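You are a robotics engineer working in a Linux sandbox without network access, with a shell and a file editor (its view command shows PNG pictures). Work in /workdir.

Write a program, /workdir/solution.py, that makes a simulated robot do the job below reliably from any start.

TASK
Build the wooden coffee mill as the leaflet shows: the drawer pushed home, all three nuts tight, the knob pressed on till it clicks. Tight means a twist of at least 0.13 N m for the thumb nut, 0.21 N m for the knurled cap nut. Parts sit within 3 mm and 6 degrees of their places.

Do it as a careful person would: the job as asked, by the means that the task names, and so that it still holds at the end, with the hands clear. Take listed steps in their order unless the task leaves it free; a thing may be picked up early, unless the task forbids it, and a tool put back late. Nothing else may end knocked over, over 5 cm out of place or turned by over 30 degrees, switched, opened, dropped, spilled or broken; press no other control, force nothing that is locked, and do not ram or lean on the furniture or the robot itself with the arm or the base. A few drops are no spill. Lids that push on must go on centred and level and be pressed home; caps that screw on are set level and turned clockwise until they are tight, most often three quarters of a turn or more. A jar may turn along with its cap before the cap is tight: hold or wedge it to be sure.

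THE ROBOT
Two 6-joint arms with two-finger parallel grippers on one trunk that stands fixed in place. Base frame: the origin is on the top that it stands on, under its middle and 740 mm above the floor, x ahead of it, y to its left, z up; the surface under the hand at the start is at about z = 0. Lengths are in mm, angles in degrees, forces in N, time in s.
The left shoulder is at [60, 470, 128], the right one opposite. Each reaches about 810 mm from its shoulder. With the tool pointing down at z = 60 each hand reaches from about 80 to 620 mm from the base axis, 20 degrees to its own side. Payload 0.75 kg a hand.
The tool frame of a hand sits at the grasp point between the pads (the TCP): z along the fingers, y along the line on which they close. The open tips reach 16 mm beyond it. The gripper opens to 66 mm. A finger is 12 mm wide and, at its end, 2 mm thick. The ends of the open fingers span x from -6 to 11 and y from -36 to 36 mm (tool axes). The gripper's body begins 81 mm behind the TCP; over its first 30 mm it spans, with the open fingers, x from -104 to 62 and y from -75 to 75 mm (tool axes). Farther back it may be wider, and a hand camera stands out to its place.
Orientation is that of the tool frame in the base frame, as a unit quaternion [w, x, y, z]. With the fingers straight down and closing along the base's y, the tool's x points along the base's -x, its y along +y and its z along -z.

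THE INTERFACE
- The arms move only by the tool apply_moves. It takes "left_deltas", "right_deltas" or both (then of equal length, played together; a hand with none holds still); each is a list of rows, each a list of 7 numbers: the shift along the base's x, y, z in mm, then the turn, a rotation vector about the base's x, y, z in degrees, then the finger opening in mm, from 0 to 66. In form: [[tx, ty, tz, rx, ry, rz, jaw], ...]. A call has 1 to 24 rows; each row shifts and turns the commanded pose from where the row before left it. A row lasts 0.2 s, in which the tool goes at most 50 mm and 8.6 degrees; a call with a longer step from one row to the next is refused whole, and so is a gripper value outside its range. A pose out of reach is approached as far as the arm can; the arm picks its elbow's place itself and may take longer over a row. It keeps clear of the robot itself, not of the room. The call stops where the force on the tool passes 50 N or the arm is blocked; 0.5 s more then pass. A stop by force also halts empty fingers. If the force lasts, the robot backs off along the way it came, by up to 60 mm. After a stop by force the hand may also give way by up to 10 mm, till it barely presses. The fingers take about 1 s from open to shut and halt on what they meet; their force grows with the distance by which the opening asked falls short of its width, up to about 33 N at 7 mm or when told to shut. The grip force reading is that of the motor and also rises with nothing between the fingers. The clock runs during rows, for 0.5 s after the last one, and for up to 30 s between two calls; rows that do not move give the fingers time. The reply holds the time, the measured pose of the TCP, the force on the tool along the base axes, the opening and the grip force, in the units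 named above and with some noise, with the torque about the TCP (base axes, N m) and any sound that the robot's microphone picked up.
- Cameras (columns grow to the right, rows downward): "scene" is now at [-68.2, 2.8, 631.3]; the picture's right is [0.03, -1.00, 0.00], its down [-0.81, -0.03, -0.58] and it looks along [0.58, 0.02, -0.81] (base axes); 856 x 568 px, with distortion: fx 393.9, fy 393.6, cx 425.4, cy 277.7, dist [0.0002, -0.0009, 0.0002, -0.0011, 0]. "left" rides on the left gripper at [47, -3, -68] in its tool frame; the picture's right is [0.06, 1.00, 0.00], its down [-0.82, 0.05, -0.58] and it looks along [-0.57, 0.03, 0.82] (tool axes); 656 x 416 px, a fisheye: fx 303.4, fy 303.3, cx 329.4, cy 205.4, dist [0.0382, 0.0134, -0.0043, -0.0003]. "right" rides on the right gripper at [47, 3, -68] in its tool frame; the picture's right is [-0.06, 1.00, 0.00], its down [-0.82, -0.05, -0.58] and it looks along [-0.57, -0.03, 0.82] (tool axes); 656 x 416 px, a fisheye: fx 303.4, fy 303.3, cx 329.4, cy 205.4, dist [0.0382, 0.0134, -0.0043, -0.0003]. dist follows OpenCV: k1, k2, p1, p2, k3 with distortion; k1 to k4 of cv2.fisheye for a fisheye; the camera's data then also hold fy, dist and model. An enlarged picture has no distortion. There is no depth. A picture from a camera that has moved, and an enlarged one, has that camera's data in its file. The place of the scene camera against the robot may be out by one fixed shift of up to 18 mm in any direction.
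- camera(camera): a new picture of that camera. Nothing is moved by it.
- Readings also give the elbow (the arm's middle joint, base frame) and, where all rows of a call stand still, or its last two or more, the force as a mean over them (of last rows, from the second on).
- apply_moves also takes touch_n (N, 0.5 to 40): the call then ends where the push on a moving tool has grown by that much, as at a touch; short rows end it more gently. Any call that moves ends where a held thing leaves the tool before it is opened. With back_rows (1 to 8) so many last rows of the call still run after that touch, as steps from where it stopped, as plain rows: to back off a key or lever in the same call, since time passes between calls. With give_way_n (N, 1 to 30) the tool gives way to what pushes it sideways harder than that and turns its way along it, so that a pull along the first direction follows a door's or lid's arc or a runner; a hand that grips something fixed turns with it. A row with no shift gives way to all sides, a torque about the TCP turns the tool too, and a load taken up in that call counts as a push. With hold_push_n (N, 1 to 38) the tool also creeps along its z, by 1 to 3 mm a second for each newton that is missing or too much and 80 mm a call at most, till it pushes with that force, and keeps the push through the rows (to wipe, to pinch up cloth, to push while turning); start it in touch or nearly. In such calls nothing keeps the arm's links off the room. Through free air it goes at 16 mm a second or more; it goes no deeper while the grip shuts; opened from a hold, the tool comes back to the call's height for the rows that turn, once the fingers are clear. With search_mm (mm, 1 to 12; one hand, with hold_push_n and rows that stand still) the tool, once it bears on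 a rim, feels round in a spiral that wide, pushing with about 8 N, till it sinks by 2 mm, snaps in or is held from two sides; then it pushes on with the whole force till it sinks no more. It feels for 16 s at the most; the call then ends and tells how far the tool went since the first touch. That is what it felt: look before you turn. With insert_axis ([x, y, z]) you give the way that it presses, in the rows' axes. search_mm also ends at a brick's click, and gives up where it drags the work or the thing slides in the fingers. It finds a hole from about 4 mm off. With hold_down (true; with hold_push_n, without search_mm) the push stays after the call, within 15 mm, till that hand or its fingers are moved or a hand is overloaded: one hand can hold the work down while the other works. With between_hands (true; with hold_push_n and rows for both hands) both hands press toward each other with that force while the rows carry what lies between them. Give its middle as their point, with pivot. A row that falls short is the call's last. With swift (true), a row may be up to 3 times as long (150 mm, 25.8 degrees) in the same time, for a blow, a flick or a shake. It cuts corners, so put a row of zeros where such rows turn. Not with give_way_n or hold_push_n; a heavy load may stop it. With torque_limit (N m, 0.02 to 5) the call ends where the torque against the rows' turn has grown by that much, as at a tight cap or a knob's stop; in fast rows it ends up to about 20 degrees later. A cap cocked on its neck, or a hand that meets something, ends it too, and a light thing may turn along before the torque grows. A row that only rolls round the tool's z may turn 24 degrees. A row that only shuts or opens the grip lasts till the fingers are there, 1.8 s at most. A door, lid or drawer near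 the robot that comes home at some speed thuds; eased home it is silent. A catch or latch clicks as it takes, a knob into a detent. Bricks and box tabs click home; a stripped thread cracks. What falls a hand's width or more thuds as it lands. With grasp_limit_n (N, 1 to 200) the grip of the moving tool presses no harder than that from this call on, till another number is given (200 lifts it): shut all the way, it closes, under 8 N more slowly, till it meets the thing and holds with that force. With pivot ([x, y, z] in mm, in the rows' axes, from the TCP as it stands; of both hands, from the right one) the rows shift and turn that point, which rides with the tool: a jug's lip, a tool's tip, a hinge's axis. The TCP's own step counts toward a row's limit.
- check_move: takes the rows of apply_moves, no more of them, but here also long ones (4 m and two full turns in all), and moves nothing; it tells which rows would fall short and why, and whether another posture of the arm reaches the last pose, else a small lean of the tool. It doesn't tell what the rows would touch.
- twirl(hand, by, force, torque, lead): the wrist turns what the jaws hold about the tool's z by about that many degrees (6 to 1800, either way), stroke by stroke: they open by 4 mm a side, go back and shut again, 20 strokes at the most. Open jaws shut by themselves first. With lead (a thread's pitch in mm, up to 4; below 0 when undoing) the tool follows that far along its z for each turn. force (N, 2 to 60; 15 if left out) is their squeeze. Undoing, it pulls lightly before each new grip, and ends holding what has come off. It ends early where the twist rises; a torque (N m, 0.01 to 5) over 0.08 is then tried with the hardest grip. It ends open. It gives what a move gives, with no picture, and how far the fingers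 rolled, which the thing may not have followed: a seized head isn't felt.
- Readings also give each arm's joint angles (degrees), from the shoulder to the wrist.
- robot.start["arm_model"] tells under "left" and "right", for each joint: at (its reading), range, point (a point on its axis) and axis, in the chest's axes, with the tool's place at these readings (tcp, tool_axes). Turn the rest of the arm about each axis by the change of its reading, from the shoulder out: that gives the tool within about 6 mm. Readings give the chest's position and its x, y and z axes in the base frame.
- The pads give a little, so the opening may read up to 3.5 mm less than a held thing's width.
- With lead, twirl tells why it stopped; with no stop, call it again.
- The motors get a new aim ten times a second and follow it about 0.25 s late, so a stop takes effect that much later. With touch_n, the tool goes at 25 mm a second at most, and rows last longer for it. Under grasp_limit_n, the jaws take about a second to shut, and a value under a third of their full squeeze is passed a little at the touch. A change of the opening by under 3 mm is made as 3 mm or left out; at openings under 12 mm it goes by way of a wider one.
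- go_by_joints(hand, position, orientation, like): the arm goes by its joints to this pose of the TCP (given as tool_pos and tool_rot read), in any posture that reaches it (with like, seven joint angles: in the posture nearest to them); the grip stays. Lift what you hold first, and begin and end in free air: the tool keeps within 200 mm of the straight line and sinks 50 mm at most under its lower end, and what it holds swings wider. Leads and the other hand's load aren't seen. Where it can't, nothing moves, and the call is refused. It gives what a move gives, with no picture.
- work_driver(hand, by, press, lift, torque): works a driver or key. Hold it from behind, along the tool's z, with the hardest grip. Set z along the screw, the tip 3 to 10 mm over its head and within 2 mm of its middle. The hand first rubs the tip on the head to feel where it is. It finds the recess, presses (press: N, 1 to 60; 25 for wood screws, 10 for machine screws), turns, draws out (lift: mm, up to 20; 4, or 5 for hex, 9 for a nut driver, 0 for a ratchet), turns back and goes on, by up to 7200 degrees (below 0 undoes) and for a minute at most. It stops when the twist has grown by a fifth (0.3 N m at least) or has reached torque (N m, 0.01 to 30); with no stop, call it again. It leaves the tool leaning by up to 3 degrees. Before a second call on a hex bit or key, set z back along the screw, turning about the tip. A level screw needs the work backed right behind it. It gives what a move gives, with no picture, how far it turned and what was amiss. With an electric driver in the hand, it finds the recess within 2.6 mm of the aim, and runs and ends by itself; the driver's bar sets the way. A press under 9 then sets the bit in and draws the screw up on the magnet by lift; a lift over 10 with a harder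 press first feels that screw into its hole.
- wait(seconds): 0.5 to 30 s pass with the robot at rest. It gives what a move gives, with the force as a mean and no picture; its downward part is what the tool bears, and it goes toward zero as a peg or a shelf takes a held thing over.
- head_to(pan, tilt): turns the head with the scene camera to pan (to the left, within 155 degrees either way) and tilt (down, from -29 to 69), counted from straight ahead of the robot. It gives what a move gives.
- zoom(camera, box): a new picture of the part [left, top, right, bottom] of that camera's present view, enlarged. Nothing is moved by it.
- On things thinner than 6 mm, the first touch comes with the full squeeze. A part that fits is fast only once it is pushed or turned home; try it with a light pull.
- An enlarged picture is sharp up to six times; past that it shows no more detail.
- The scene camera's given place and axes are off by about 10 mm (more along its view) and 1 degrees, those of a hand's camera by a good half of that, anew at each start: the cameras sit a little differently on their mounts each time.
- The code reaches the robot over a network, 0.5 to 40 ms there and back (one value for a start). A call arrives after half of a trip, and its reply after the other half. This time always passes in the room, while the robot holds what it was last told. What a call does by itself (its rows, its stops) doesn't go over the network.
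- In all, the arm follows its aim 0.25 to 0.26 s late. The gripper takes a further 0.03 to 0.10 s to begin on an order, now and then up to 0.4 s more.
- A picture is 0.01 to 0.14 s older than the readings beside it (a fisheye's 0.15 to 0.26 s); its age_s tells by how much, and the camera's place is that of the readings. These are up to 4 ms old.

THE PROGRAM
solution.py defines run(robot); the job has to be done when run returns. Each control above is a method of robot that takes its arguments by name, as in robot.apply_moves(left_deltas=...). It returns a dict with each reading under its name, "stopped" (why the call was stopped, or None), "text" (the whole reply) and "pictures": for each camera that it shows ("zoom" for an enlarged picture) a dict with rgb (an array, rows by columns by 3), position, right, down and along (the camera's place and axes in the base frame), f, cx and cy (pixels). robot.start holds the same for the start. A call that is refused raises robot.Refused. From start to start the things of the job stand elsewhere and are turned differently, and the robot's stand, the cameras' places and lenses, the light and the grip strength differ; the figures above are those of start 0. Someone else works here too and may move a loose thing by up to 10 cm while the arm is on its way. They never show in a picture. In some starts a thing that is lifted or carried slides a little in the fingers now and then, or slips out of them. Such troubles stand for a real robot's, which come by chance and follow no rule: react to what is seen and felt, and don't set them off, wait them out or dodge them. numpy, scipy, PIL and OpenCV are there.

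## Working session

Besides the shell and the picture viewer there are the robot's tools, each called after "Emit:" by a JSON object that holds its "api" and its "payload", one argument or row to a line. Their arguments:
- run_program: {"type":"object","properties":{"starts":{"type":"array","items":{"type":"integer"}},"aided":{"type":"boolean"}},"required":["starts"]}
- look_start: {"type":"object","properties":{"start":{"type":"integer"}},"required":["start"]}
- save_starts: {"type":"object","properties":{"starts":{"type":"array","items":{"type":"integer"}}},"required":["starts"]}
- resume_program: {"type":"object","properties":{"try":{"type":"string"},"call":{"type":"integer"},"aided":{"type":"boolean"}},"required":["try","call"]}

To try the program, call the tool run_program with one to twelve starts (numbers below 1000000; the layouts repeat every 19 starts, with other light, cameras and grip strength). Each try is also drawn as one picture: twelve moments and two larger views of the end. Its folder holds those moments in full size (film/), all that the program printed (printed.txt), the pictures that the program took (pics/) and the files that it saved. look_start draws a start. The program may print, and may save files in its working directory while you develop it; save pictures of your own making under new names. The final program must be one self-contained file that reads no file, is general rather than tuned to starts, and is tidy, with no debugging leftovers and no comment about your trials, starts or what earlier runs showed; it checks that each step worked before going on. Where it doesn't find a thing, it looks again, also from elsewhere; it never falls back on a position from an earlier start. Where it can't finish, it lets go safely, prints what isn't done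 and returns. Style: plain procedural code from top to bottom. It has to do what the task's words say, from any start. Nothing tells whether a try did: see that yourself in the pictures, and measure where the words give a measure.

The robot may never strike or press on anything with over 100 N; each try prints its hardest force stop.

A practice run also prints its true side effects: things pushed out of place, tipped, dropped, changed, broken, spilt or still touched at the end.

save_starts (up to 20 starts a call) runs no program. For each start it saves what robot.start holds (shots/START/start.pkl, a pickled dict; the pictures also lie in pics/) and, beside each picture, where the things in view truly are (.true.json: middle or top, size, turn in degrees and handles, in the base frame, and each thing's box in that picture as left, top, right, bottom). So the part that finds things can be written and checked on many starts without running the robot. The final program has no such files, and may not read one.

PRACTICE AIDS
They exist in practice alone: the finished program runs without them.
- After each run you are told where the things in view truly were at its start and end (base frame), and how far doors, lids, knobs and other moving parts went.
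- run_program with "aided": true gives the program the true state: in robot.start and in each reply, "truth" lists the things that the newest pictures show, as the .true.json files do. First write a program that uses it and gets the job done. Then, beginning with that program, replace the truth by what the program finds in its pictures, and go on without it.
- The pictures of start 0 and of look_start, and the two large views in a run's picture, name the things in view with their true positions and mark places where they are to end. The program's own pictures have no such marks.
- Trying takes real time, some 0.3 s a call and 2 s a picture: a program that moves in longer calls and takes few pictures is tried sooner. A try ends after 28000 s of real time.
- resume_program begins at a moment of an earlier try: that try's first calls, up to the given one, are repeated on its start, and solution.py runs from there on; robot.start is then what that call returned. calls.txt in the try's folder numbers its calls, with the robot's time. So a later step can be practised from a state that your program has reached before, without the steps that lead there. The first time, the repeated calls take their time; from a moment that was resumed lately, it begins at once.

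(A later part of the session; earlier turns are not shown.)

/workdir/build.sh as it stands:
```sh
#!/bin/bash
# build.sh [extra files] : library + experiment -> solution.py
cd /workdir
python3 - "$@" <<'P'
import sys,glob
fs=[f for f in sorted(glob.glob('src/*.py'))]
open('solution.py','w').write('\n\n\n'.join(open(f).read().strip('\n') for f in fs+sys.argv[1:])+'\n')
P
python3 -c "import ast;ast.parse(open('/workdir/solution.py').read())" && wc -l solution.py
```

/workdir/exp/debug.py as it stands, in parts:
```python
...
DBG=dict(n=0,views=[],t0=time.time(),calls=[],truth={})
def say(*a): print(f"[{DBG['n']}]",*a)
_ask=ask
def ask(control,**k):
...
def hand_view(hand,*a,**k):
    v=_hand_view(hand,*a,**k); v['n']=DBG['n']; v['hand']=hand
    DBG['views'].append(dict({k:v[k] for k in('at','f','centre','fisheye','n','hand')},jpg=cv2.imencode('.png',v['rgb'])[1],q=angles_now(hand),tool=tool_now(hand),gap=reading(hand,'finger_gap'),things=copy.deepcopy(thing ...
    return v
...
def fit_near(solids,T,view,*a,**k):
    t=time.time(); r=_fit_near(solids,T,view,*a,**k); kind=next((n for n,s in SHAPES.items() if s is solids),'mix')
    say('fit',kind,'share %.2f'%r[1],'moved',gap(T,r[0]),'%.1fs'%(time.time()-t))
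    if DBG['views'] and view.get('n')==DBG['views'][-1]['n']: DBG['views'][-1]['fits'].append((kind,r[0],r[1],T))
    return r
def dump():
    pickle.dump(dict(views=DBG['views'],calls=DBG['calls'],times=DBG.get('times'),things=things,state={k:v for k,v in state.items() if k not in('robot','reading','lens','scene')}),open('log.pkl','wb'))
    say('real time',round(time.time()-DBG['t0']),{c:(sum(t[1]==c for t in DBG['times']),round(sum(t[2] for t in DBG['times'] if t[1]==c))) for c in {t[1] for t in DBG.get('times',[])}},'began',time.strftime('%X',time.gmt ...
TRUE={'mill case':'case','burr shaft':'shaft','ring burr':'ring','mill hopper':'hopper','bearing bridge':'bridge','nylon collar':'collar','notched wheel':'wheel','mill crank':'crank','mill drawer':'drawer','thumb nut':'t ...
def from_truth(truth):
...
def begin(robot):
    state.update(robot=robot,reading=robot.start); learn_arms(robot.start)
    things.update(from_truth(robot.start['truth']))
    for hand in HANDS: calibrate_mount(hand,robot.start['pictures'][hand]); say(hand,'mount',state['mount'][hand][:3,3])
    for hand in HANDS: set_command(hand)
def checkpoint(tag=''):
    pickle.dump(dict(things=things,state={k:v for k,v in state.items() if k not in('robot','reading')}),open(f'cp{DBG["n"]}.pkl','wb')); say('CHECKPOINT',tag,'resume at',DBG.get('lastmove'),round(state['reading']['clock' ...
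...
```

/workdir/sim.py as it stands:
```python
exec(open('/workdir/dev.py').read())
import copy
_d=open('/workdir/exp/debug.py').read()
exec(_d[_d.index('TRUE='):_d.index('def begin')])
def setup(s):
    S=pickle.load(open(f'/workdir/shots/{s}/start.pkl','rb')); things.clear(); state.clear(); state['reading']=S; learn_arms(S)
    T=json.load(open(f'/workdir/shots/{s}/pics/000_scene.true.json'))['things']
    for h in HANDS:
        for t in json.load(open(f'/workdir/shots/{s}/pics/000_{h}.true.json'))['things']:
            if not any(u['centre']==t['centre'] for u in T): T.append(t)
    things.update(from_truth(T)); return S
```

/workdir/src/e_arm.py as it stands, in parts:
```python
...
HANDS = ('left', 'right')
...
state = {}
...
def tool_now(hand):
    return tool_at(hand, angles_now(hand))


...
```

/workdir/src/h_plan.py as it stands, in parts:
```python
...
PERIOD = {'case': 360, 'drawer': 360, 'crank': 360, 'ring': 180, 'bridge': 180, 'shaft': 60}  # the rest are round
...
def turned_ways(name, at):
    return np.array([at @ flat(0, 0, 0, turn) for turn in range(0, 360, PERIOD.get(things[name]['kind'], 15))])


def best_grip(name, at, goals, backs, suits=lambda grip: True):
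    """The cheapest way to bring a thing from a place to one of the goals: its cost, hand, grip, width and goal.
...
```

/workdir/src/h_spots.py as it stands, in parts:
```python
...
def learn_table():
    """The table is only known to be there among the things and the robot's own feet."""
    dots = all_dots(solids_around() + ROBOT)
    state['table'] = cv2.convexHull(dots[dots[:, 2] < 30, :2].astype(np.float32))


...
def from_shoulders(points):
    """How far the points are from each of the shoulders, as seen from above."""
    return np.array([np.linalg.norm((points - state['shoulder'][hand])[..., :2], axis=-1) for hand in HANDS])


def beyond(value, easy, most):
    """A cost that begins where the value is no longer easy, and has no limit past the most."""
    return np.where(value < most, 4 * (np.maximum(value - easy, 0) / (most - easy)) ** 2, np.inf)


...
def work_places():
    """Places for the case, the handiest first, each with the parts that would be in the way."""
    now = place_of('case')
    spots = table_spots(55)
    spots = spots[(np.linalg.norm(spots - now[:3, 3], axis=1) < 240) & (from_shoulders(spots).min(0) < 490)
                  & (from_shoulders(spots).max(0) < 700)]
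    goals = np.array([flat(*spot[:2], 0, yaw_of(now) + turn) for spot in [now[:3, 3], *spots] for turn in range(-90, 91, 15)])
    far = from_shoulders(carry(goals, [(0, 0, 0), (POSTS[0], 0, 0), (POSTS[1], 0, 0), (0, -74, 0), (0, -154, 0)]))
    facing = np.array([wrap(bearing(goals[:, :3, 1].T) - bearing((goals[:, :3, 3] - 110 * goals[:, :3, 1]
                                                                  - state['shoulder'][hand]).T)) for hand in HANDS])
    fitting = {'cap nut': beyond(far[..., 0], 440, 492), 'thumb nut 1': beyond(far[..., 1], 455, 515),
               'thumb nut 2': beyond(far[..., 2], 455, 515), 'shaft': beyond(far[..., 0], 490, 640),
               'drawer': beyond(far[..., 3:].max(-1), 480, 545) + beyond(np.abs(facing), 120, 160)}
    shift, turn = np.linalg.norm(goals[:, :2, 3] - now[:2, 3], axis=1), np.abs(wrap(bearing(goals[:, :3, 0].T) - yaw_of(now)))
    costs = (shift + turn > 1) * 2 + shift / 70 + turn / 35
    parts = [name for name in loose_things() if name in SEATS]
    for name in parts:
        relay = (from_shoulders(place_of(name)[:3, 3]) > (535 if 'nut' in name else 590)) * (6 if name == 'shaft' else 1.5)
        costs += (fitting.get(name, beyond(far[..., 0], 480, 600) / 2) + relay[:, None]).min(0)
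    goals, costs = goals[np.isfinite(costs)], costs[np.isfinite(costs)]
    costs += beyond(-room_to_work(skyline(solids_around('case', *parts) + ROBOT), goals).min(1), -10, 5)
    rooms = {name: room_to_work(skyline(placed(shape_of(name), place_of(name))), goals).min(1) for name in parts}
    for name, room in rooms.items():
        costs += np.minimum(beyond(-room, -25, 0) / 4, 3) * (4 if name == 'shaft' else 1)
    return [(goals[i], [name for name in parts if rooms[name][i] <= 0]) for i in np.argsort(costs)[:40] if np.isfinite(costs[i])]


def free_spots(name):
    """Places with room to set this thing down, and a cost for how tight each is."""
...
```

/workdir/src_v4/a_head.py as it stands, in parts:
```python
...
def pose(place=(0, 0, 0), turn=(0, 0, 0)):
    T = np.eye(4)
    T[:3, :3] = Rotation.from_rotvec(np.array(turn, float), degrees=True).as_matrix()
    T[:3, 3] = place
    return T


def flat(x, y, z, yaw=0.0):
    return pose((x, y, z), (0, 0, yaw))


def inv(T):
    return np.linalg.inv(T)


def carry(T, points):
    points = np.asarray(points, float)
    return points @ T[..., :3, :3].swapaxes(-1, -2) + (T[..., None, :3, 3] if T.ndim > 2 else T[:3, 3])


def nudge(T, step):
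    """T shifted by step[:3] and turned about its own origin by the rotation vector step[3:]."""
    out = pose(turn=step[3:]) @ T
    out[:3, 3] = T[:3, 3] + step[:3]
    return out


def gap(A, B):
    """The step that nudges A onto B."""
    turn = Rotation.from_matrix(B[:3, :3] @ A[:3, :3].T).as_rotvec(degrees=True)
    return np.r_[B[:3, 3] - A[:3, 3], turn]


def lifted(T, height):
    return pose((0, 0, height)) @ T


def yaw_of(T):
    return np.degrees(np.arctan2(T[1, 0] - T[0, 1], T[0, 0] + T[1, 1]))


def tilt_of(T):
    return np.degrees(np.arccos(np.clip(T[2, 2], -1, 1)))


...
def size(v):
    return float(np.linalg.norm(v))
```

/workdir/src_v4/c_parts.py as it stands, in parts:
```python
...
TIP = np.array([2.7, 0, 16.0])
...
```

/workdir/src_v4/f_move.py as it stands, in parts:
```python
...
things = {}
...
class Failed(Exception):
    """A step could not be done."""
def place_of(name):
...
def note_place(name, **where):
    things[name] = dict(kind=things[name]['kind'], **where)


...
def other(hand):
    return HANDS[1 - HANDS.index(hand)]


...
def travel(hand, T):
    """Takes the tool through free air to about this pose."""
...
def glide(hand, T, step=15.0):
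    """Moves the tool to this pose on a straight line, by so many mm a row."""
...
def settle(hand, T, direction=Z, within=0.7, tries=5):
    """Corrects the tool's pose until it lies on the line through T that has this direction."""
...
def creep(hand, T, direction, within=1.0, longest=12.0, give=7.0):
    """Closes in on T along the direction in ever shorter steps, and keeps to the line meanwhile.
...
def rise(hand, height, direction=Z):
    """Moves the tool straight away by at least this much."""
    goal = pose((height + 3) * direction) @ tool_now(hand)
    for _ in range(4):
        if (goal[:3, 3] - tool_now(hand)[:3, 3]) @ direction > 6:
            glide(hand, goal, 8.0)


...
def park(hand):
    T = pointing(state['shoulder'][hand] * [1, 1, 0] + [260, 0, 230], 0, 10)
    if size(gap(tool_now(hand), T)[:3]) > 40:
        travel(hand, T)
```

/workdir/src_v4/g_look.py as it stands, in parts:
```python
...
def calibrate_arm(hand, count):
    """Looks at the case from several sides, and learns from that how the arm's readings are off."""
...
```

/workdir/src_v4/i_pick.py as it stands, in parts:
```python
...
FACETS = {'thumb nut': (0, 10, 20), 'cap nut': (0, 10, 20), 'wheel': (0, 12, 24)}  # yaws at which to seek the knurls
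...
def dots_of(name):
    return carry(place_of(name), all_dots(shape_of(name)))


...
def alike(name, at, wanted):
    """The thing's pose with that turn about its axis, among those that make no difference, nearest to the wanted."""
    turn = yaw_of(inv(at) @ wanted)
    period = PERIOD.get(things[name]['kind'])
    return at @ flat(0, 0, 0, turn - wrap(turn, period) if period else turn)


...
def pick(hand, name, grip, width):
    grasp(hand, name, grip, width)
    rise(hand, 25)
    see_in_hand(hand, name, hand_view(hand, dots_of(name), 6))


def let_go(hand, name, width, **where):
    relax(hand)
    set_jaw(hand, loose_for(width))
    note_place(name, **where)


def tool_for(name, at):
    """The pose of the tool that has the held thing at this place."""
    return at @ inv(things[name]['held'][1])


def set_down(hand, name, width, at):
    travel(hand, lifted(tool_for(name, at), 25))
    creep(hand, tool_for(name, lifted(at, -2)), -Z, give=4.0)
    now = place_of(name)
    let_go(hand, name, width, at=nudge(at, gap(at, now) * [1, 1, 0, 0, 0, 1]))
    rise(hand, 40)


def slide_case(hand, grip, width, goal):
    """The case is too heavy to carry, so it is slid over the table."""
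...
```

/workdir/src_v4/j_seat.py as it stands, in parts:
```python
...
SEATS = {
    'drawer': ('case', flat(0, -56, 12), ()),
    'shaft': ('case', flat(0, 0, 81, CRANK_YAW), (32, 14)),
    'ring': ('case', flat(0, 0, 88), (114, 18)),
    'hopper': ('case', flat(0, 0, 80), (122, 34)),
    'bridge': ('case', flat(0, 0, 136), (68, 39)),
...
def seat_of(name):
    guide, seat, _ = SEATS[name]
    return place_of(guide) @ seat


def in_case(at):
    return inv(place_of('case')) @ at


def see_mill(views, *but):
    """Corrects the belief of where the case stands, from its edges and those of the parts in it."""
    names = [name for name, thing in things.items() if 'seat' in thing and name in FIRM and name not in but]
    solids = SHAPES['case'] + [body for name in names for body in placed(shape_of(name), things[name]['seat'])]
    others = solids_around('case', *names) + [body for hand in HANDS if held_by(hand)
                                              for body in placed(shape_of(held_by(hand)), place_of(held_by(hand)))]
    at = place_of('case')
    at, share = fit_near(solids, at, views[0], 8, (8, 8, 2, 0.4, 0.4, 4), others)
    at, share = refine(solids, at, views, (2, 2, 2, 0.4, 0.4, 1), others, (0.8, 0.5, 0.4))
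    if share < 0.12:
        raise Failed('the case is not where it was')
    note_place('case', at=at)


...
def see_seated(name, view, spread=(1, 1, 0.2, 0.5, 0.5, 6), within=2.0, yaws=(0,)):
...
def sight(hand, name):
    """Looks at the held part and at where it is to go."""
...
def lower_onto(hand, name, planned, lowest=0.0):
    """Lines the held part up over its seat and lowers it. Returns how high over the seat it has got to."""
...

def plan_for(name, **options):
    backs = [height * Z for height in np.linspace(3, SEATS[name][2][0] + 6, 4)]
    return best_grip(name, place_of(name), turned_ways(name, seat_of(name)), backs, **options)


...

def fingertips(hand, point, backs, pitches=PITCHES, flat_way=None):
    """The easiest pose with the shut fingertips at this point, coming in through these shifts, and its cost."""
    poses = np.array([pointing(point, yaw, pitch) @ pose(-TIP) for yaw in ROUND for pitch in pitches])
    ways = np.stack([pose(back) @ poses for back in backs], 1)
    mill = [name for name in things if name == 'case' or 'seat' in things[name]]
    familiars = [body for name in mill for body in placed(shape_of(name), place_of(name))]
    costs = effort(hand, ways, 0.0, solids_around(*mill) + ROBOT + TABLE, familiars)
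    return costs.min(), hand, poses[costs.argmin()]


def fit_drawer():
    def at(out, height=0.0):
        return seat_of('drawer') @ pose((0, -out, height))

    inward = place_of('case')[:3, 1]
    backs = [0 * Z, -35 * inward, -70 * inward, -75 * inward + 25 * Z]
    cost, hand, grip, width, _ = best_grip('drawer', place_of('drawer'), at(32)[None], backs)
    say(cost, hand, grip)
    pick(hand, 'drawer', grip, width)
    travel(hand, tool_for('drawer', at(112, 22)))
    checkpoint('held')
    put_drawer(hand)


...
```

View /workdir/m.png

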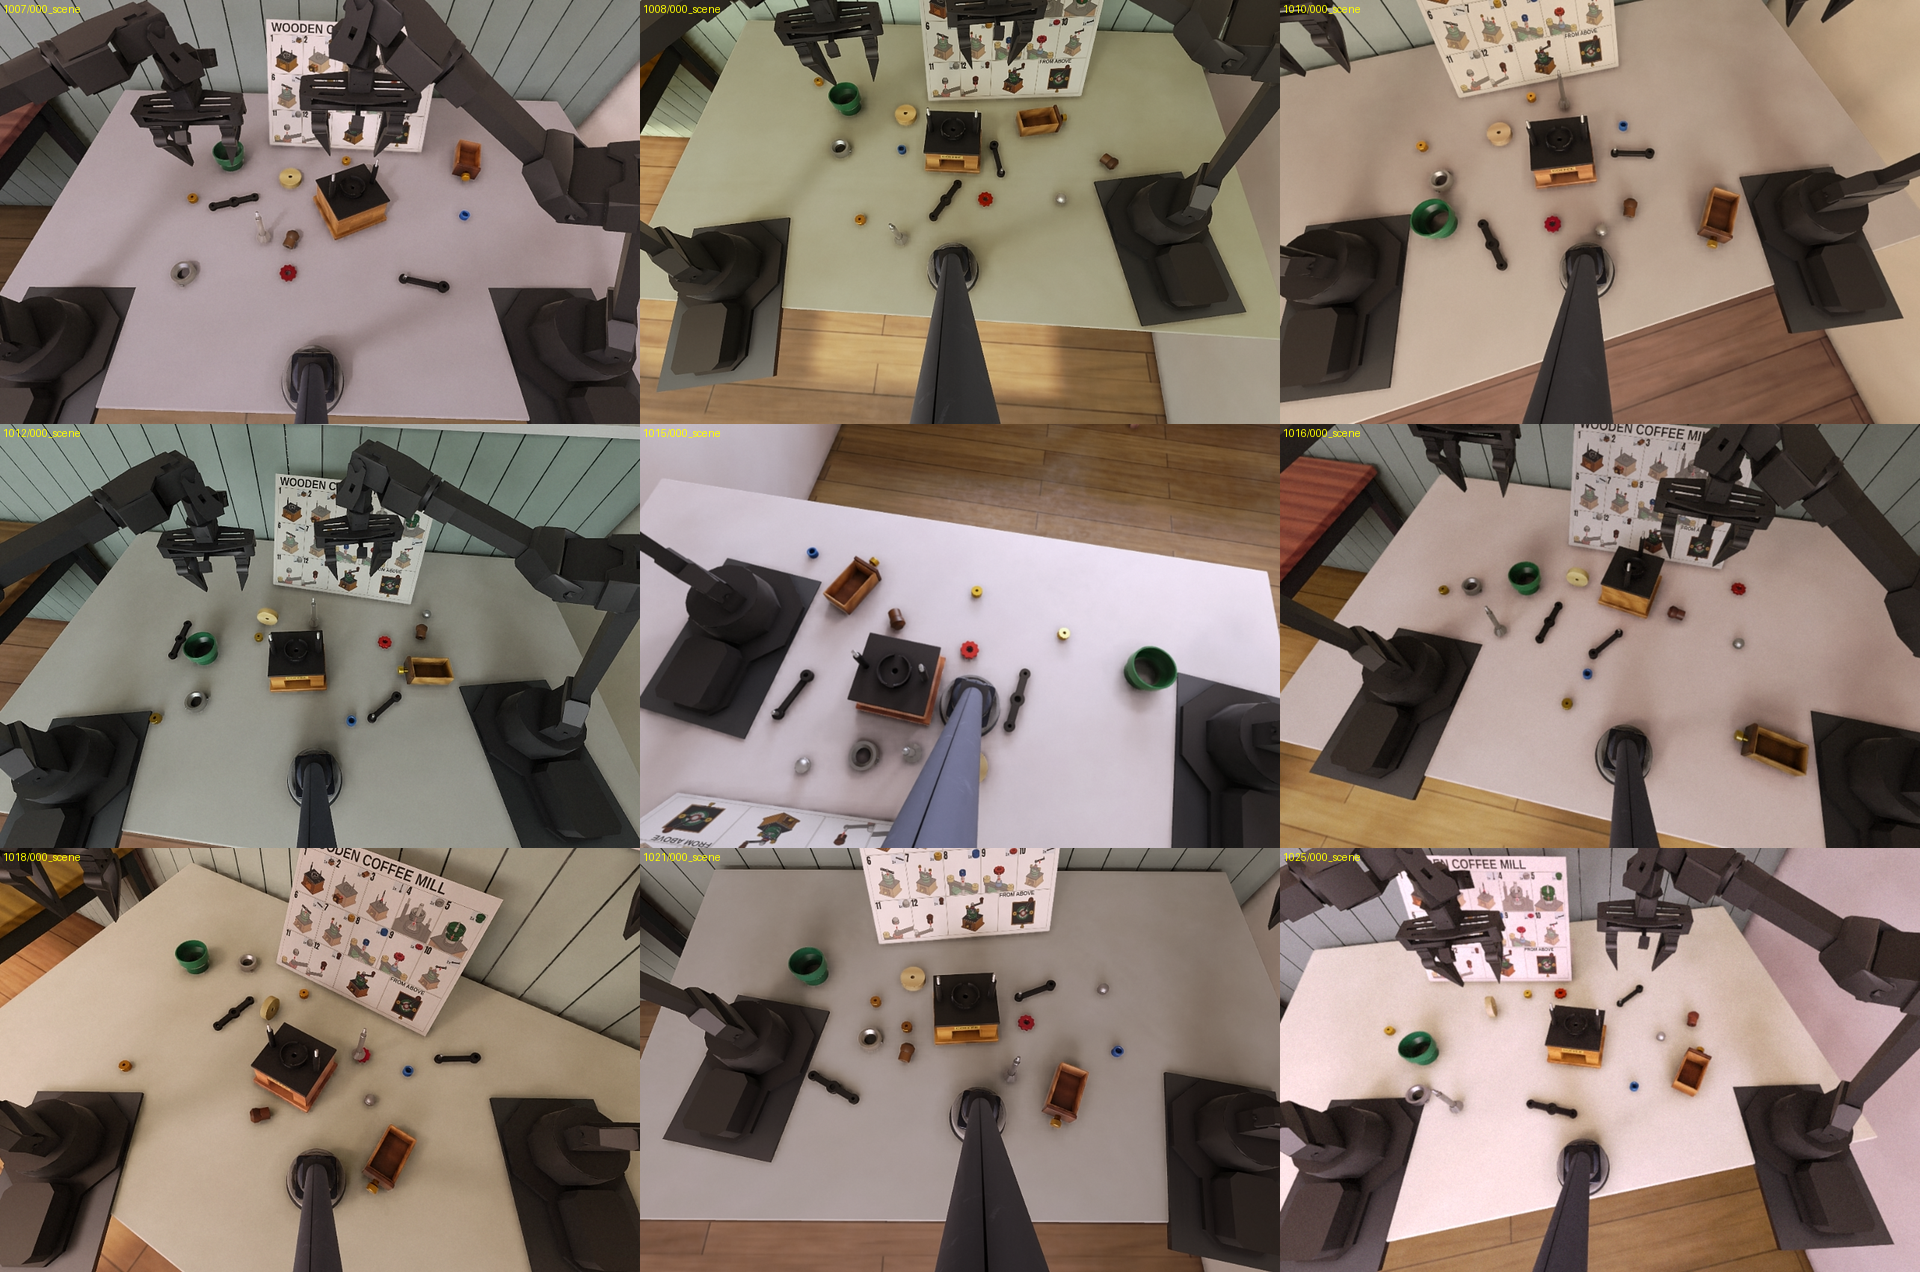

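```bash
cd /workdir && python3 - <<'E'
s=open('src/j_seat.py').read()
a=s.index('def plan_for'); 
s=s[:a]+'''def height_of(name):
    """How high a part is over its seat."""
    return carry(inv(seat_of(name)), place_of(name)[:3, 3])[2]


def drawer_at(out, height=0.0):
    return seat_of('drawer') @ pose((0, -out, height))


def plan_for(name, at):
    """The best way to bring a part from this place into the mill."""
    if name == 'drawer':
        outward = -place_of('case')[:3, 1]
        return best_grip(name, at, drawer_at(32)[None], [0 * Z, 35 * outward, 70 * outward, 75 * outward + 25 * Z],
                         lambda grip: grip[1, 0] < 0)
    backs = [height * Z for height in np.linspace(3, SEATS[name][2][0] + 6, 4)]
    return best_grip(name, at, turned_ways(name, seat_of(name)), backs, lambda grip: 'nut' not in name or grip[2, 2] < -0.999)


def plan_relay(name, onward):
    """The best way to set a part down elsewhere. onward gives the cost of going on from a place."""
    at = place_of(name)
    spots, tight = free_spots(name)
    far = from_shoulders(spots)
    plans = [(np.inf,)]
    for hands in ([0, 1], [from_shoulders(at[:3, 3]).argmin()]):
        costs = (tight + np.linalg.norm(spots - at[:3, 3], axis=1) / 400
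                 + (beyond(far[hands], 460, 545) + beyond(-far[hands], -260, -180)).sum(0))
        for _ in range(3):
            spot = spots[costs.argmin()]
            if costs.min() > min(plan[0] for plan in plans) - 2:
                break
            turns = (0,) if things[name]['kind'] not in PERIOD else range(0, PERIOD[things[name]['kind']], 60)
            goals = [turned_ways(name, flat(*spot, yaw_of(at) + turn)) for turn in turns]
            if tilt_of(at) > 20:
                goals += [nudge(at, [*(spot - at[:3, 3])[:2], 0, 0, 0, turn])[None] for turn in range(0, 360, 60)]
            for ways in goals:
                cost, *plan = best_grip(name, at, ways, [3 * Z, 30 * Z, 60 * Z])
                if cost + costs.min() < min(plan[0] for plan in plans):
                    plans.append((cost + costs.min() + onward(plan[-1]), *plan))
            costs[np.linalg.norm(spots - spot, axis=1) < 60] = np.inf
    return min(plans, key=lambda plan: plan[0])


def take(name):
    """Takes a part up so that it can go into the mill, if need be by way of another place on the table."""
    plan = plan_for(name, place_of(name))
    if plan[0] > 8:
        cost, hand, grip, width, at = (*plan_relay(name, lambda at: plan_for(name, at)[0]), 0, 0, 0, 0)[:5]
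        say('relay', name, plan[0], cost, hand, at)
        if cost + (10 if name == 'shaft' else 2) < plan[0]:
            pick(hand, name, grip, width)
            set_down(hand, name, width, at)
            plan = plan_for(name, place_of(name))
    if plan[0] == np.inf:
        raise Failed(f'no grip brings the {name} into the mill')
    cost, hand, grip, width, goal = plan
    say('=====', name, cost, hand, 'pitch', 180 - tilt_of(grip))
    pick(hand, name, grip, width)
    return hand, width, goal


def check_seated(hand, name):
    rise(hand, max(30, 205 + TIP[2] - tool_now(hand)[2, 3]))
    view = hand_view(hand, dots_of(name), 15)
    see_mill([hand_view(hand), view], name)
    say('share', see_seated(name, view, (3, 3, 3, 3, 3, 6), 5, FACETS.get(things[name]['kind'], (0,))), 'FINAL', name, gap(seat_of(name), alike(name, place_of(name), seat_of(name))))


ENGAGED = {'shaft': 3, 'ring': 3, 'hopper': 8, 'bridge': 10, 'collar': 12, 'wheel': 4, 'crank': 5, 'knob': 11}


def slide_on(name):
    hand, width, goal = take(name)
    for _ in range(3):
        lower_onto(hand, name, goal)
        sight(hand, name)
        say('rel', gap(seat_of(name), alike(name, place_of(name), seat_of(name))))
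        if height_of(name) < ENGAGED[name]:
            break
        checkpoint('perched')
        rise(hand, 12)
    else:
        raise Failed(f'the {name} does not go on')
    let_go(hand, name, width, seat=in_case(alike(name, seat_of(name), place_of(name))))
    check_seated(hand, name)


'''+s[s.index('def fingertips'):s.index('def fit_drawer')]+'''def drawer_out():
    return -carry(inv(seat_of('drawer')), place_of('drawer')[:3, 3])[1]


def put_drawer():
    hand, width, _ = take('drawer')
    travel(hand, tool_for('drawer', drawer_at(112, 22)))
    for _ in range(3):
        sight(hand, 'drawer')
        glide(hand, tool_for('drawer', drawer_at(102, 6)), 5.0)
        sight(hand, 'drawer')
        inward = place_of('case')[:3, 1]
        settle(hand, tool_for('drawer', drawer_at(96, 4.5)), Z, 1.2)
        creep(hand, tool_for('drawer', drawer_at(95.5, -1.5)), -Z, give=4.0)
        creep(hand, tool_for('drawer', drawer_at(80, -1)), inward, 3.0, 6.0, 5.0)
        sight(hand, 'drawer')
        if drawer_out() < 89:
            break
        glide(hand, tool_for('drawer', drawer_at(108, 3)), 5.0)
    else:
        raise Failed('the drawer does not go into its opening')
    creep(hand, tool_for('drawer', drawer_at(32)), inward, 3.0)
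    sight(hand, 'drawer')
    let_go(hand, 'drawer', width, seat=in_case(drawer_at(drawer_out())))
    rise(hand, 40)


def push_drawer():
    inward, out = place_of('case')[:3, 1], drawer_out()
    knob = carry(drawer_at(out), (0, -38, 16))
    cost, hand, T = min((fingertips(hand, knob, [0 * Z, 30 * Z, -5 * inward]) for hand in HANDS), key=lambda plan: plan[0])
    park(other(hand))
    state['jaw'][hand] = 0
    travel(hand, lifted(T, 30))
    creep(hand, T, -Z)
    creep(hand, pose((out + 10) * inward) @ T, inward, longest=6.0)
    glide(hand, pose(-25 * inward) @ tool_now(hand))
    note_place('drawer', seat=SEATS['drawer'][1])
    state['jaw'][hand] = 66
    rise(hand, 60)
    view = hand_view(hand)
    see_mill([view], 'drawer', within=25)
    say('share', see_seated('drawer', view, (1, 10, 1, 1, 1, 1), 10), 'FINAL drawer', drawer_out())
'''
s=s.replace("def see_mill(views, *but):","def see_mill(views, *but, within=8):").replace("fit_near(solids, at, views[0], 8, (8, 8, 2, 0.4, 0.4, 4), others)","fit_near(solids, at, views[0], within, (8, 8, 2, 0.4, 0.4, 4), others)")
open('src/j_seat.py','w').write(s)
E
cat > src/l_place.py <<'E'
# ---------------------------------------------------------------- the whole job

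def place_case():
    """Slides the case to where the arms can work on it, after moving the parts that are in the way."""
    for goal, blockers in work_places():
        state['work place'] = goal
        for name in blockers:
            cost, *plan = plan_relay(name, lambda at: 0)
            say('aside', name, cost, plan)
            if cost < np.inf:
                pick(plan[0], name, *plan[1:3])
                set_down(plan[0], name, *plan[2:])
        if size(gap(place_of('case'), goal)) < 1:
            return
        cost, *plan = best_grip('case', place_of('case'), goal[None], [0 * Z, 25 * Z])
        say('slide', goal[:2, 3], yaw_of(goal), cost, plan[:1])
        if cost < np.inf:
            return slide_case(*plan)
E
cat >> exp/debug.py <<'E'
def truth_find(name):
    T=from_truth(list(DBG['truth'].values())) if 'nut' not in name or 'cap' in name else None
    r=ask('camera',camera='scene'); T=from_truth(r['truth']+([] if any(t['name']=='mill case' for t in r['truth']) else [DBG['truth']['mill case']]))
    c=[t['at'] for t in T.values() if t['kind']==things[name]['kind']]
    if c: note_place(name,at=min(c,key=lambda at:size(at[:3,3]-place_of(name)[:3,3]))); say('truth_find',name,place_of(name)[:3,3])
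def again(f,*a):
    for k in range(3):
        try: return f(*a)
        except Failed as e:
            say('FAILED',e)
            if 'is not where' not in str(e) or 'case' in str(e): raise
            for h in HANDS: park(h)
            truth_find(str(e)[4:].split(' is not')[0])
E
cat > exp/e19.py <<'E'
def run(robot):
  try:
    begin(robot); learn_table()
    for hand in HANDS: park(hand)
    for hand in HANDS:
        calibrate_arm(hand,6); say(hand,state['offsets'],place_of('case')[:3,3],yaw_of(place_of('case')))
    checkpoint('calibrated')
    again(place_case); checkpoint('slid')
    again(put_drawer); push_drawer(); checkpoint('drawer')
    for name in ('shaft','ring','hopper','bridge','collar','wheel','crank'):
        again(slide_on,name); checkpoint(name)
  finally: checkpoint(); dump()
E
cat > an18.py <<'E'
exec(open('sim.py').read())
def say(*a): pass
for s in map(int,sys.argv[1:]):
    setup(s); learn_table(); t=time.time(); out=[]
    for goal,bl in work_places():
        state['work place']=goal
        for n in bl:
            p=plan_relay(n,lambda at:0); out.append(f'aside {n} {p[0]:.1f}')
            if p[0]<np.inf: note_place(n,at=p[-1])
        c=best_grip('case',place_of('case'),goal[None],[0*Z,25*Z]); out.append(f'slide {goal[:2,3].round()} {yaw_of(goal):.0f} {c[0]:.1f}')
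        if c[0]<np.inf: note_place('case',at=goal); break
    for n in SEATS:
        if n not in things: things[n]=dict(kind=n.rstrip(' 12'))
        else:
            p=plan_for(n,place_of(n)); o=f'{n} {p[0]:.1f}'
            if p[0]>8:
                r=plan_relay(n,lambda at:plan_for(n,at)[0]); o+=f' R{r[0]:.1f}'
            out.append(o)
        note_place(n,seat=in_case(seat_of(n)))
    print(s,'%.0fs'%(time.time()-t),' | '.join(out),flush=True)
E
(python3 an18.py 0 1 2 3 4 5 6 7 8 > /tmp/a.txt 2>&1 &) ; python3 an18.py 9 10 11 12 13 14 15 16 17 18; cat /tmp/a.txt
```

```text
9 8s aside collar 0.4 | aside crank 1.0 | slide [195.  45.] -159 3.3 | drawer inf Rinf | shaft 0.0 | ring 3.3 | hopper 2.8 | bridge 0.2 | thumb nut 1 0.0 | thumb nut 2 0.0 | collar 0.0 | wheel 1.3 | crank 0.1 | cap nut inf Rinf | knob 8.1 R11.9
10 6s slide [165. -30.] 61 3.3 | drawer 3.6 | shaft 0.6 | ring 3.2 | hopper 2.9 | bridge 0.8 | thumb nut 1 inf Rinf | thumb nut 2 0.0 | collar 0.0 | wheel 1.0 | crank 1.2 | cap nut 0.0 | knob 4.3
11 11s aside knob 2.4 | slide [180.  45.] -135 3.3 | drawer inf R6.2 | shaft 0.6 | ring 3.4 | hopper 2.8 | bridge 0.0 | thumb nut 1 0.0 | thumb nut 2 inf R1.4 | collar 0.8 | wheel 1.1 | crank 2.2 | cap nut inf R11.1 | knob 4.4
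12 9s slide [195.  45.] -25 3.4 | drawer inf R5.9 | shaft 0.0 | ring 3.5 | hopper 2.8 | bridge 0.0 | thumb nut 1 3.9 | thumb nut 2 0.0 | collar 0.0 | wheel 0.6 | crank 2.9 | cap nut inf R7.8 | knob 4.4
13 4s aside wheel 0.6 | slide [ 345. -165.] -113 3.3 | drawer 4.7 | shaft 0.0 | ring 4.0 | hopper 3.5 | bridge 0.1 | thumb nut 1 inf R0.8 | thumb nut 2 1.3 | collar 2.4 | wheel 0.0 | crank 3.9 | cap nut 0.0 | knob inf Rinf
14 11s aside knob inf | slide [214.  66.] -120 3.3 | drawer inf Rinf | shaft 0.3 | ring 3.4 | hopper 2.7 | bridge 0.0 | thumb nut 1 inf R1.7 | thumb nut 2 0.0 | collar 2.9 | wheel 3.3 | crank 6.7 | cap nut inf Rinf | knob inf Rinf
15 17s slide [180. -45.] -153 3.3 | drawer inf Rinf | shaft 0.0 | ring 9.4 R5.9 | hopper 3.1 | bridge 2.0 | thumb nut 1 inf R4.2 | thumb nut 2 inf Rinf | collar 0.0 | wheel 0.2 | crank 0.2 | cap nut 2.9 | knob inf Rinf
16 5s aside cap nut 0.4 | slide [150. -30.] 91 3.3 | drawer 3.8 | shaft 0.6 | ring 3.5 | hopper 3.3 | bridge 0.8 | thumb nut 1 inf R6.2 | thumb nut 2 3.0 | collar 0.0 | wheel 0.0 | crank 0.1 | cap nut 2.0 | knob 4.3
17 6s aside crank 0.4 | slide [150. -45.] 77 3.3 | drawer 4.1 | shaft 0.6 | ring 3.6 | hopper 3.3 | bridge 0.8 | thumb nut 1 inf R6.9 | thumb nut 2 0.0 | collar 0.0 | wheel 2.1 | crank 1.2 | cap nut 0.0 | knob 4.4
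18 8s aside bridge 0.6 | slide [180.  45.] -129 3.3 | drawer inf R9.1 | shaft 0.0 | ring 4.7 | hopper 2.7 | bridge 0.0 | thumb nut 1 0.0 | thumb nut 2 0.0 | collar 0.7 | wheel 0.6 | crank 0.9 | cap nut inf R11.0 | knob 4.3
0 3s slide [150. -60.] 84 3.3 | drawer 3.2 | shaft 0.6 | ring 4.1 | hopper 3.2 | bridge 1.1 | thumb nut 1 inf R7.8 | thumb nut 2 inf R1.4 | collar 0.0 | wheel 1.8 | crank 0.3 | cap nut 0.1 | knob 6.6
1 7s aside bridge 0.8 | aside wheel 0.5 | slide [195. -30.] -55 3.3 | drawer 2.9 | shaft 0.6 | ring 3.2 | hopper 3.2 | bridge 0.0 | thumb nut 1 0.0 | thumb nut 2 inf Rinf | collar 0.6 | wheel 0.0 | crank 1.3 | cap nut 0.0 | knob inf Rinf
2 6s slide [330.  90.] -149 3.3 | drawer inf R8.5 | shaft 0.0 | ring 3.7 | hopper 2.8 | bridge 0.1 | thumb nut 1 0.0 | thumb nut 2 0.0 | collar 1.0 | wheel 1.0 | crank 5.9 | cap nut inf R2.8 | knob 4.3
3 8s aside crank 1.4 | slide [225.  60.] 0 3.4 | drawer 3.9 | shaft 0.6 | ring 3.8 | hopper 2.7 | bridge 0.1 | thumb nut 1 0.0 | thumb nut 2 0.1 | collar 2.6 | wheel 3.5 | crank 3.6 | cap nut inf R7.9 | knob 4.5
4 8s aside bridge 0.6 | slide [180.  45.] -124 3.3 | drawer inf Rinf | shaft 0.6 | ring 3.3 | hopper 2.8 | bridge 0.0 | thumb nut 1 inf R1.0 | thumb nut 2 0.0 | collar 1.8 | wheel 0.8 | crank 1.5 | cap nut inf R12.0 | knob 5.6
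5 8s slide [180.  45.] -122 3.3 | drawer inf R11.9 | shaft 0.6 | ring 3.4 | hopper 2.8 | bridge 0.0 | thumb nut 1 0.0 | thumb nut 2 0.0 | collar 0.7 | wheel 0.7 | crank 1.5 | cap nut inf Rinf | knob 6.0
6 6s slide [310.  79.] -99 3.3 | drawer inf R8.7 | shaft 1.4 | ring 3.3 | hopper 2.8 | bridge 0.6 | thumb nut 1 inf R2.0 | thumb nut 2 0.8 | collar 0.0 | wheel 3.1 | crank 2.3 | cap nut inf R2.0 | knob 4.4
7 5s slide [255. -60.] -68 3.3 | drawer 4.2 | shaft 2.1 | ring 7.1 | hopper 3.3 | bridge 3.4 | thumb nut 1 2.3 | thumb nut 2 inf R7.0 | collar 4.0 | wheel 0.6 | crank 1.2 | cap nut inf R1.4 | knob 5.9
8 13s aside knob inf | slide [ 30. 180.] 78 3.4 | drawer inf Rinf | shaft 0.6 | ring 3.4 | hopper 11.1 R4.2 | bridge 8.4 R5.3 | thumb nut 1 0.0 | thumb nut 2 inf R1.1 | collar 0.0 | wheel 0.6 | crank 0.6 | cap nut 0.0 | knob inf Rinf
```

```bash
cd /workdir && python3 - <<'E'
s=open('src/j_seat.py').read()
a=s.index("    far = from_shoulders(spots)\n"); b=s.index("            spot = spots[costs.argmin()]")
s=s[:a]+'''    far = from_shoulders(spots)
    giver = from_shoulders(at[:3, 3]).argmin()
    plans = [(np.inf,)]
    for taker in np.argsort(from_shoulders(seat_of(name)[:3, 3] if name == 'drawer' else state['work place'][:3, 3])):
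        costs = (tight + np.linalg.norm(spots - at[:3, 3], axis=1) / 400 + beyond(far[giver], 480, 645)
                 + beyond(far[taker], 470, 555) + beyond(-far.min(0), -260, -180))
        for _ in range(3):
'''+s[b:]
s=s.replace("if costs.min() > min(plan[0] for plan in plans) - 2:","if costs.min() >= min(plan[0] for plan in plans) - 2:")
open('src/j_seat.py','w').write(s)
s=open('src/h_spots.py').read()
s=s.replace("* (6 if name == 'shaft' else 1.5)","* {'shaft': 6, 'drawer': 4}.get(name, 1.5)")
open('src/h_spots.py','w').write(s)
E
(python3 an18.py 0 1 2 3 4 5 6 7 8 > /tmp/a.txt 2>&1 &) ; python3 an18.py 9 10 11 12 13 14 15 16 17 18 | sed 's/thumb nut /t/g'; sed 's/thumb nut /t/g' /tmp/a.txt
```

```text
9 7s aside crank 0.8 | aside knob inf | slide [180. -30.] 81 3.4 | drawer inf R10.4 | shaft 0.6 | ring 3.5 | hopper 3.3 | bridge 0.7 | t1 inf R6.0 | t2 0.0 | collar 0.7 | wheel 0.2 | crank 3.2 | cap nut 0.0 | knob 4.5
10 6s slide [165. -30.] 61 3.3 | drawer 3.6 | shaft 0.6 | ring 3.2 | hopper 2.9 | bridge 0.8 | t1 inf R4.6 | t2 0.0 | collar 0.0 | wheel 1.0 | crank 1.2 | cap nut 0.0 | knob 4.3
11 9s aside knob 2.4 | slide [180.  45.] -135 3.3 | drawer inf R6.2 | shaft 0.6 | ring 3.4 | hopper 2.8 | bridge 0.0 | t1 0.0 | t2 inf R1.4 | collar 0.8 | wheel 1.1 | crank 2.2 | cap nut inf R5.0 | knob 4.4
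12 8s slide [195.  45.] -25 3.4 | drawer inf R5.9 | shaft 0.0 | ring 3.5 | hopper 2.8 | bridge 0.0 | t1 3.9 | t2 0.0 | collar 0.0 | wheel 0.6 | crank 2.9 | cap nut inf R7.8 | knob 4.4
13 4s aside wheel 0.6 | slide [ 345. -165.] -113 3.3 | drawer 4.7 | shaft 0.0 | ring 4.0 | hopper 3.5 | bridge 0.1 | t1 inf R0.4 | t2 1.3 | collar 2.4 | wheel 0.0 | crank 3.9 | cap nut 0.0 | knob inf Rinf
14 8s aside wheel 1.6 | slide [214.  66.] 0 3.4 | drawer 3.5 | shaft 0.3 | ring 3.3 | hopper 2.7 | bridge 0.1 | t1 inf R1.6 | t2 0.0 | collar 2.9 | wheel 2.8 | crank 1.9 | cap nut inf R6.7 | knob inf Rinf
15 9s aside ring 0.4 | aside collar 0.3 | slide [210. -45.] -63 3.3 | drawer 4.0 | shaft 0.0 | ring 3.1 | hopper 3.2 | bridge 1.0 | t1 inf R1.4 | t2 inf R4.6 | collar 0.0 | wheel 0.2 | crank 0.6 | cap nut 2.9 | knob 11.8 R12.3
16 4s aside cap nut 0.4 | slide [150. -30.] 91 3.3 | drawer 3.8 | shaft 0.6 | ring 3.5 | hopper 3.3 | bridge 0.8 | t1 inf R2.9 | t2 3.0 | collar 0.0 | wheel 0.0 | crank 0.1 | cap nut 2.0 | knob 4.3
17 4s aside crank 0.4 | slide [150. -45.] 77 3.3 | drawer 4.1 | shaft 0.6 | ring 3.6 | hopper 3.3 | bridge 0.8 | t1 inf R2.8 | t2 0.0 | collar 0.0 | wheel 2.1 | crank 1.2 | cap nut 0.0 | knob 4.4
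18 5s aside collar 0.2 | slide [210. -30.] -54 3.3 | drawer 3.5 | shaft 0.6 | ring 5.3 | hopper 3.3 | bridge 1.3 | t1 0.0 | t2 inf R4.3 | collar 0.8 | wheel 0.6 | crank 0.6 | cap nut 0.1 | knob 4.3
0 3s slide [150. -60.] 84 3.3 | drawer 3.2 | shaft 0.6 | ring 4.1 | hopper 3.2 | bridge 1.1 | t1 inf R3.6 | t2 inf R1.4 | collar 0.0 | wheel 1.8 | crank 0.3 | cap nut 0.1 | knob 6.6
1 6s aside bridge 0.8 | aside wheel 0.5 | slide [195. -30.] -55 3.3 | drawer 2.9 | shaft 0.6 | ring 3.2 | hopper 3.2 | bridge 0.0 | t1 0.0 | t2 inf R4.0 | collar 0.6 | wheel 0.0 | crank 1.3 | cap nut 0.0 | knob inf Rinf
2 6s slide [330.  90.] -149 3.3 | drawer inf R8.5 | shaft 0.0 | ring 3.7 | hopper 2.8 | bridge 0.1 | t1 0.0 | t2 0.0 | collar 1.0 | wheel 1.0 | crank 5.9 | cap nut inf R2.4 | knob 4.3
3 7s aside crank 1.4 | slide [225.  60.] 0 3.4 | drawer 3.9 | shaft 0.6 | ring 3.8 | hopper 2.7 | bridge 0.1 | t1 0.0 | t2 0.1 | collar 2.6 | wheel 3.5 | crank 3.6 | cap nut inf R3.9 | knob 4.5
4 5s aside knob 1.8 | slide [195. -60.] -64 3.3 | drawer 3.6 | shaft 0.0 | ring 4.7 | hopper 3.2 | bridge 0.8 | t1 inf R1.5 | t2 inf R4.8 | collar 0.0 | wheel 0.0 | crank 3.8 | cap nut 0.0 | knob 4.4
5 6s slide [210.  45.] -2 3.5 | drawer 4.7 | shaft 0.6 | ring 3.3 | hopper 2.8 | bridge 0.1 | t1 0.0 | t2 0.0 | collar 0.7 | wheel 1.1 | crank 2.7 | cap nut inf R5.2 | knob 6.6
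6 7s slide [255.  60.] -9 3.5 | drawer inf R3.5 | shaft 1.4 | ring 3.2 | hopper 2.8 | bridge 0.5 | t1 inf R1.0 | t2 0.0 | collar 0.0 | wheel 2.4 | crank 0.1 | cap nut inf R3.0 | knob 4.5
7 5s slide [255. -60.] -68 3.3 | drawer 4.2 | shaft 2.1 | ring 7.1 | hopper 3.3 | bridge 3.4 | t1 2.3 | t2 inf R4.3 | collar 4.0 | wheel 0.6 | crank 1.2 | cap nut inf R1.4 | knob 5.9
8 12s aside knob inf | slide [ 30. 180.] 78 3.4 | drawer inf Rinf | shaft 0.6 | ring 3.4 | hopper 11.1 R4.2 | bridge 8.4 R5.3 | t1 0.0 | t2 inf R0.5 | collar 0.0 | wheel 0.6 | crank 0.6 | cap nut 0.0 | knob inf Rinf
```

```bash
cd /workdir && sed -i 's/^LYING = .*/LYING = tuple(side * pitch for pitch in (40, 50, 60, 75, 90, 105, 120) for side in (-1, 1))/' src/h_plan.py && python3 an18.py 1 8 9 13 14 15 | sed 's/thumb nut /t/g'; python3 - <<'E'
exec(open('/workdir/sim.py').read())
S=setup(8); print(S['head pan, tilt'],S['pictures']['scene']['position'],S['left_tool_pos'],S['right_tool_pos'])
for n in things: print(n,place_of(n)[:3,3].round(),round(yaw_of(place_of(n))))
for s in range(19): S=setup(s); print(s,S['head pan, tilt'],S['pictures']['scene']['position'],S['left_tool_pos'],S['right_tool_pos'], place_of('leaflet')[:3,3].round() if 'leaflet' in things else '', round(yaw_of(place_of('leaflet'))) if 'leaflet' in things else '')
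E
```

```text
1 7s aside bridge 0.8 | aside wheel 0.5 | slide [195. -30.] -55 3.3 | drawer 2.9 | shaft 0.6 | ring 3.2 | hopper 3.2 | bridge 0.0 | t1 0.0 | t2 inf R4.0 | collar 0.6 | wheel 0.0 | crank 1.3 | cap nut 0.0 | knob 10.5 R4.7
8 8s aside knob 2.7 | slide [ 30. 180.] 78 3.4 | drawer 5.2 | shaft 0.6 | ring 3.4 | hopper 11.1 R4.2 | bridge 8.4 R5.3 | t1 0.0 | t2 inf R1.8 | collar 0.0 | wheel 0.6 | crank 0.6 | cap nut 0.0 | knob 5.3
9 6s aside crank 0.8 | aside knob 0.4 | slide [180. -30.] 81 3.4 | drawer inf R6.1 | shaft 0.6 | ring 3.5 | hopper 3.3 | bridge 0.7 | t1 inf R6.0 | t2 0.0 | collar 0.7 | wheel 0.2 | crank 3.2 | cap nut 0.0 | knob 5.4
13 4s aside wheel 0.6 | slide [ 345. -165.] -113 3.3 | drawer 4.7 | shaft 0.0 | ring 4.0 | hopper 3.5 | bridge 0.1 | t1 inf R0.4 | t2 1.3 | collar 2.4 | wheel 0.0 | crank 3.9 | cap nut 0.0 | knob inf Rinf
14 10s aside wheel 1.6 | slide [214.  66.] 0 3.4 | drawer 3.5 | shaft 0.3 | ring 3.3 | hopper 2.7 | bridge 0.1 | t1 inf R1.6 | t2 0.0 | collar 2.9 | wheel 2.8 | crank 1.9 | cap nut inf R6.7 | knob 10.6 R4.8
15 10s aside ring 0.4 | aside collar 0.3 | slide [210. -45.] -63 3.3 | drawer 4.0 | shaft 0.0 | ring 3.1 | hopper 3.2 | bridge 1.0 | t1 inf R1.4 | t2 inf R4.6 | collar 0.0 | wheel 0.2 | crank 0.6 | cap nut 2.9 | knob 10.4 R4.7
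[12.5, 68.8] [-93.7  14.6 611.4] [315.8, 338.8, 316.8] [288.5, -18.0, 242.0]
case [ 10. 131.   0.] 93
shaft [-101.   74.    0.] -11
ring [-127.  152.    1.] -3
hopper [ 146. -295.    0.] -1
bridge [ 36. -80.  -0.] -5
collar [226. 407.   0.] 117
wheel [104.  28.   1.] -7
crank [-25. 304.   0.] 165
drawer [209. 274.  -0.] 71
thumb nut 1 [229.  45.   0.] 68
thumb nut 2 [ 185. -141.    0.] 88
cap nut [-168.  245.    0.] 156
knob [139. 192.  11.] 35
block [-96. -27.   0.] 95
0 [1.8, 54.5] [-68.2   2.8 631.3] [372.1, 274.7, 247.7] [344.5, -73.7, 246.1] [591. -87.   1.] -93
1 [-8.0, 59.0] [-76.  -11.8 624.3] [327.7, 130.0, 270.5] [329.3, -125.5, 239.9] [ 475. -198.    1.] -95
2 [0.9, 65.3] [-85.9   1.2 615.6] [344.3, 236.5, 242.3] [347.5, -61.3, 241.3] [602.   8.   1.] -89
3 [-3.7, 58.3] [-74.3  -5.6 625.4] [316.7, 465.4, 295.5] [394.9, -468.9, 203.0]  
4 [-8.1, 63.4] [-83.3 -10.9 618.1] [319.7, 149.7, 274.5] [327.8, -130.5, 238.7] [588.  47.   2.] -97
5 [11.7, 60.8] [-79.9  16.6 621.7] [311.5, 166.4, 285.0] [280.3, -67.6, 278.1] [ 514. -120.    2.] -106
6 [4.2, 56.4] [-71.4   6.6 628.3] [278.3, 219.5, 320.0] [350.2, -44.7, 241.0] [540.  72.   2.] -103
7 [8.4, 61.5] [-80.2  11.8 620.7] [403.0, 353.5, 265.1] [288.3, -18.8, 239.5] [570. -95.   2.] -104
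8 [12.5, 68.8] [-93.7  14.6 611.4] [315.8, 338.8, 316.8] [288.5, -18.0, 242.0]  
9 [9.3, 58.3] [-75.3  13.9 625.3] [287.2, 206.5, 284.4] [287.9, -10.2, 243.0] [538.  37.   1.] -90
10 [11.1, 56.8] [-73.3  17.  627.7] [316.9, 155.8, 245.3] [306.8, -173.9, 245.1] [514. -34.   1.] -84
11 [-6.9, 64.6] [-85.2  -9.  616.5] [357.9, 412.6, 316.3] [300.1, -469.8, 324.5]  
12 [-2.8, 68.8] [-92.2  -3.4 611.3] [347.0, 232.5, 245.7] [349.8, -46.8, 243.4] [469. 109.   2.] -84
13 [-29.5, 58.9] [-86.  -41.9 624.6] [343.0, 80.3, 238.3] [317.0, -153.6, 239.8] [583. -82.   1.] -101
14 [8.7, 68.1] [-91.7  10.5 612.1] [294.0, 447.1, 265.7] [394.9, -468.8, 202.3] [456. 115.   1.] -73
15 [-9.4, 65.8] [-87.7 -11.9 615. ] [341.5, 87.3, 244.9] [315.6, -157.9, 245.5] [ 492. -125.    1.] -78
16 [16.8, 54.1] [-71.4  26.7 632. ] [298.3, 190.7, 303.3] [284.2, -50.6, 269.5] [542.  71.   2.] -73
17 [-5.2, 50.3] [-62.6  -8.9 638.2] [314.7, 159.6, 274.8] [275.2, -84.4, 284.9] [563. -98.   2.] -85
18 [7.0, 57.5] [-73.5  10.7 626.5] [309.9, 169.8, 247.1] [331.7, -119.9, 246.3] [553. 237.   2.] -92
```

```bash
cd /workdir && python3 - <<'E'
s=open('exp/debug.py').read()
s=s.replace("""def say(*a): print(f"[{DBG['n']}]",*a)""","""LOG=open('log.txt','w')
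def say(*a): _print(f"[{DBG['n']}]",*a,file=LOG,flush=True)
_print=print
def print(*a): say('PRINT',*a); _print(f"[{DBG['n']}]",*a)""")
s=s.replace("say('real time'","print('real time'")
open('exp/debug.py','w').write(s)
E
./build.sh exp/debug.py exp/e19.py
```

```text
1652 solution.py
```

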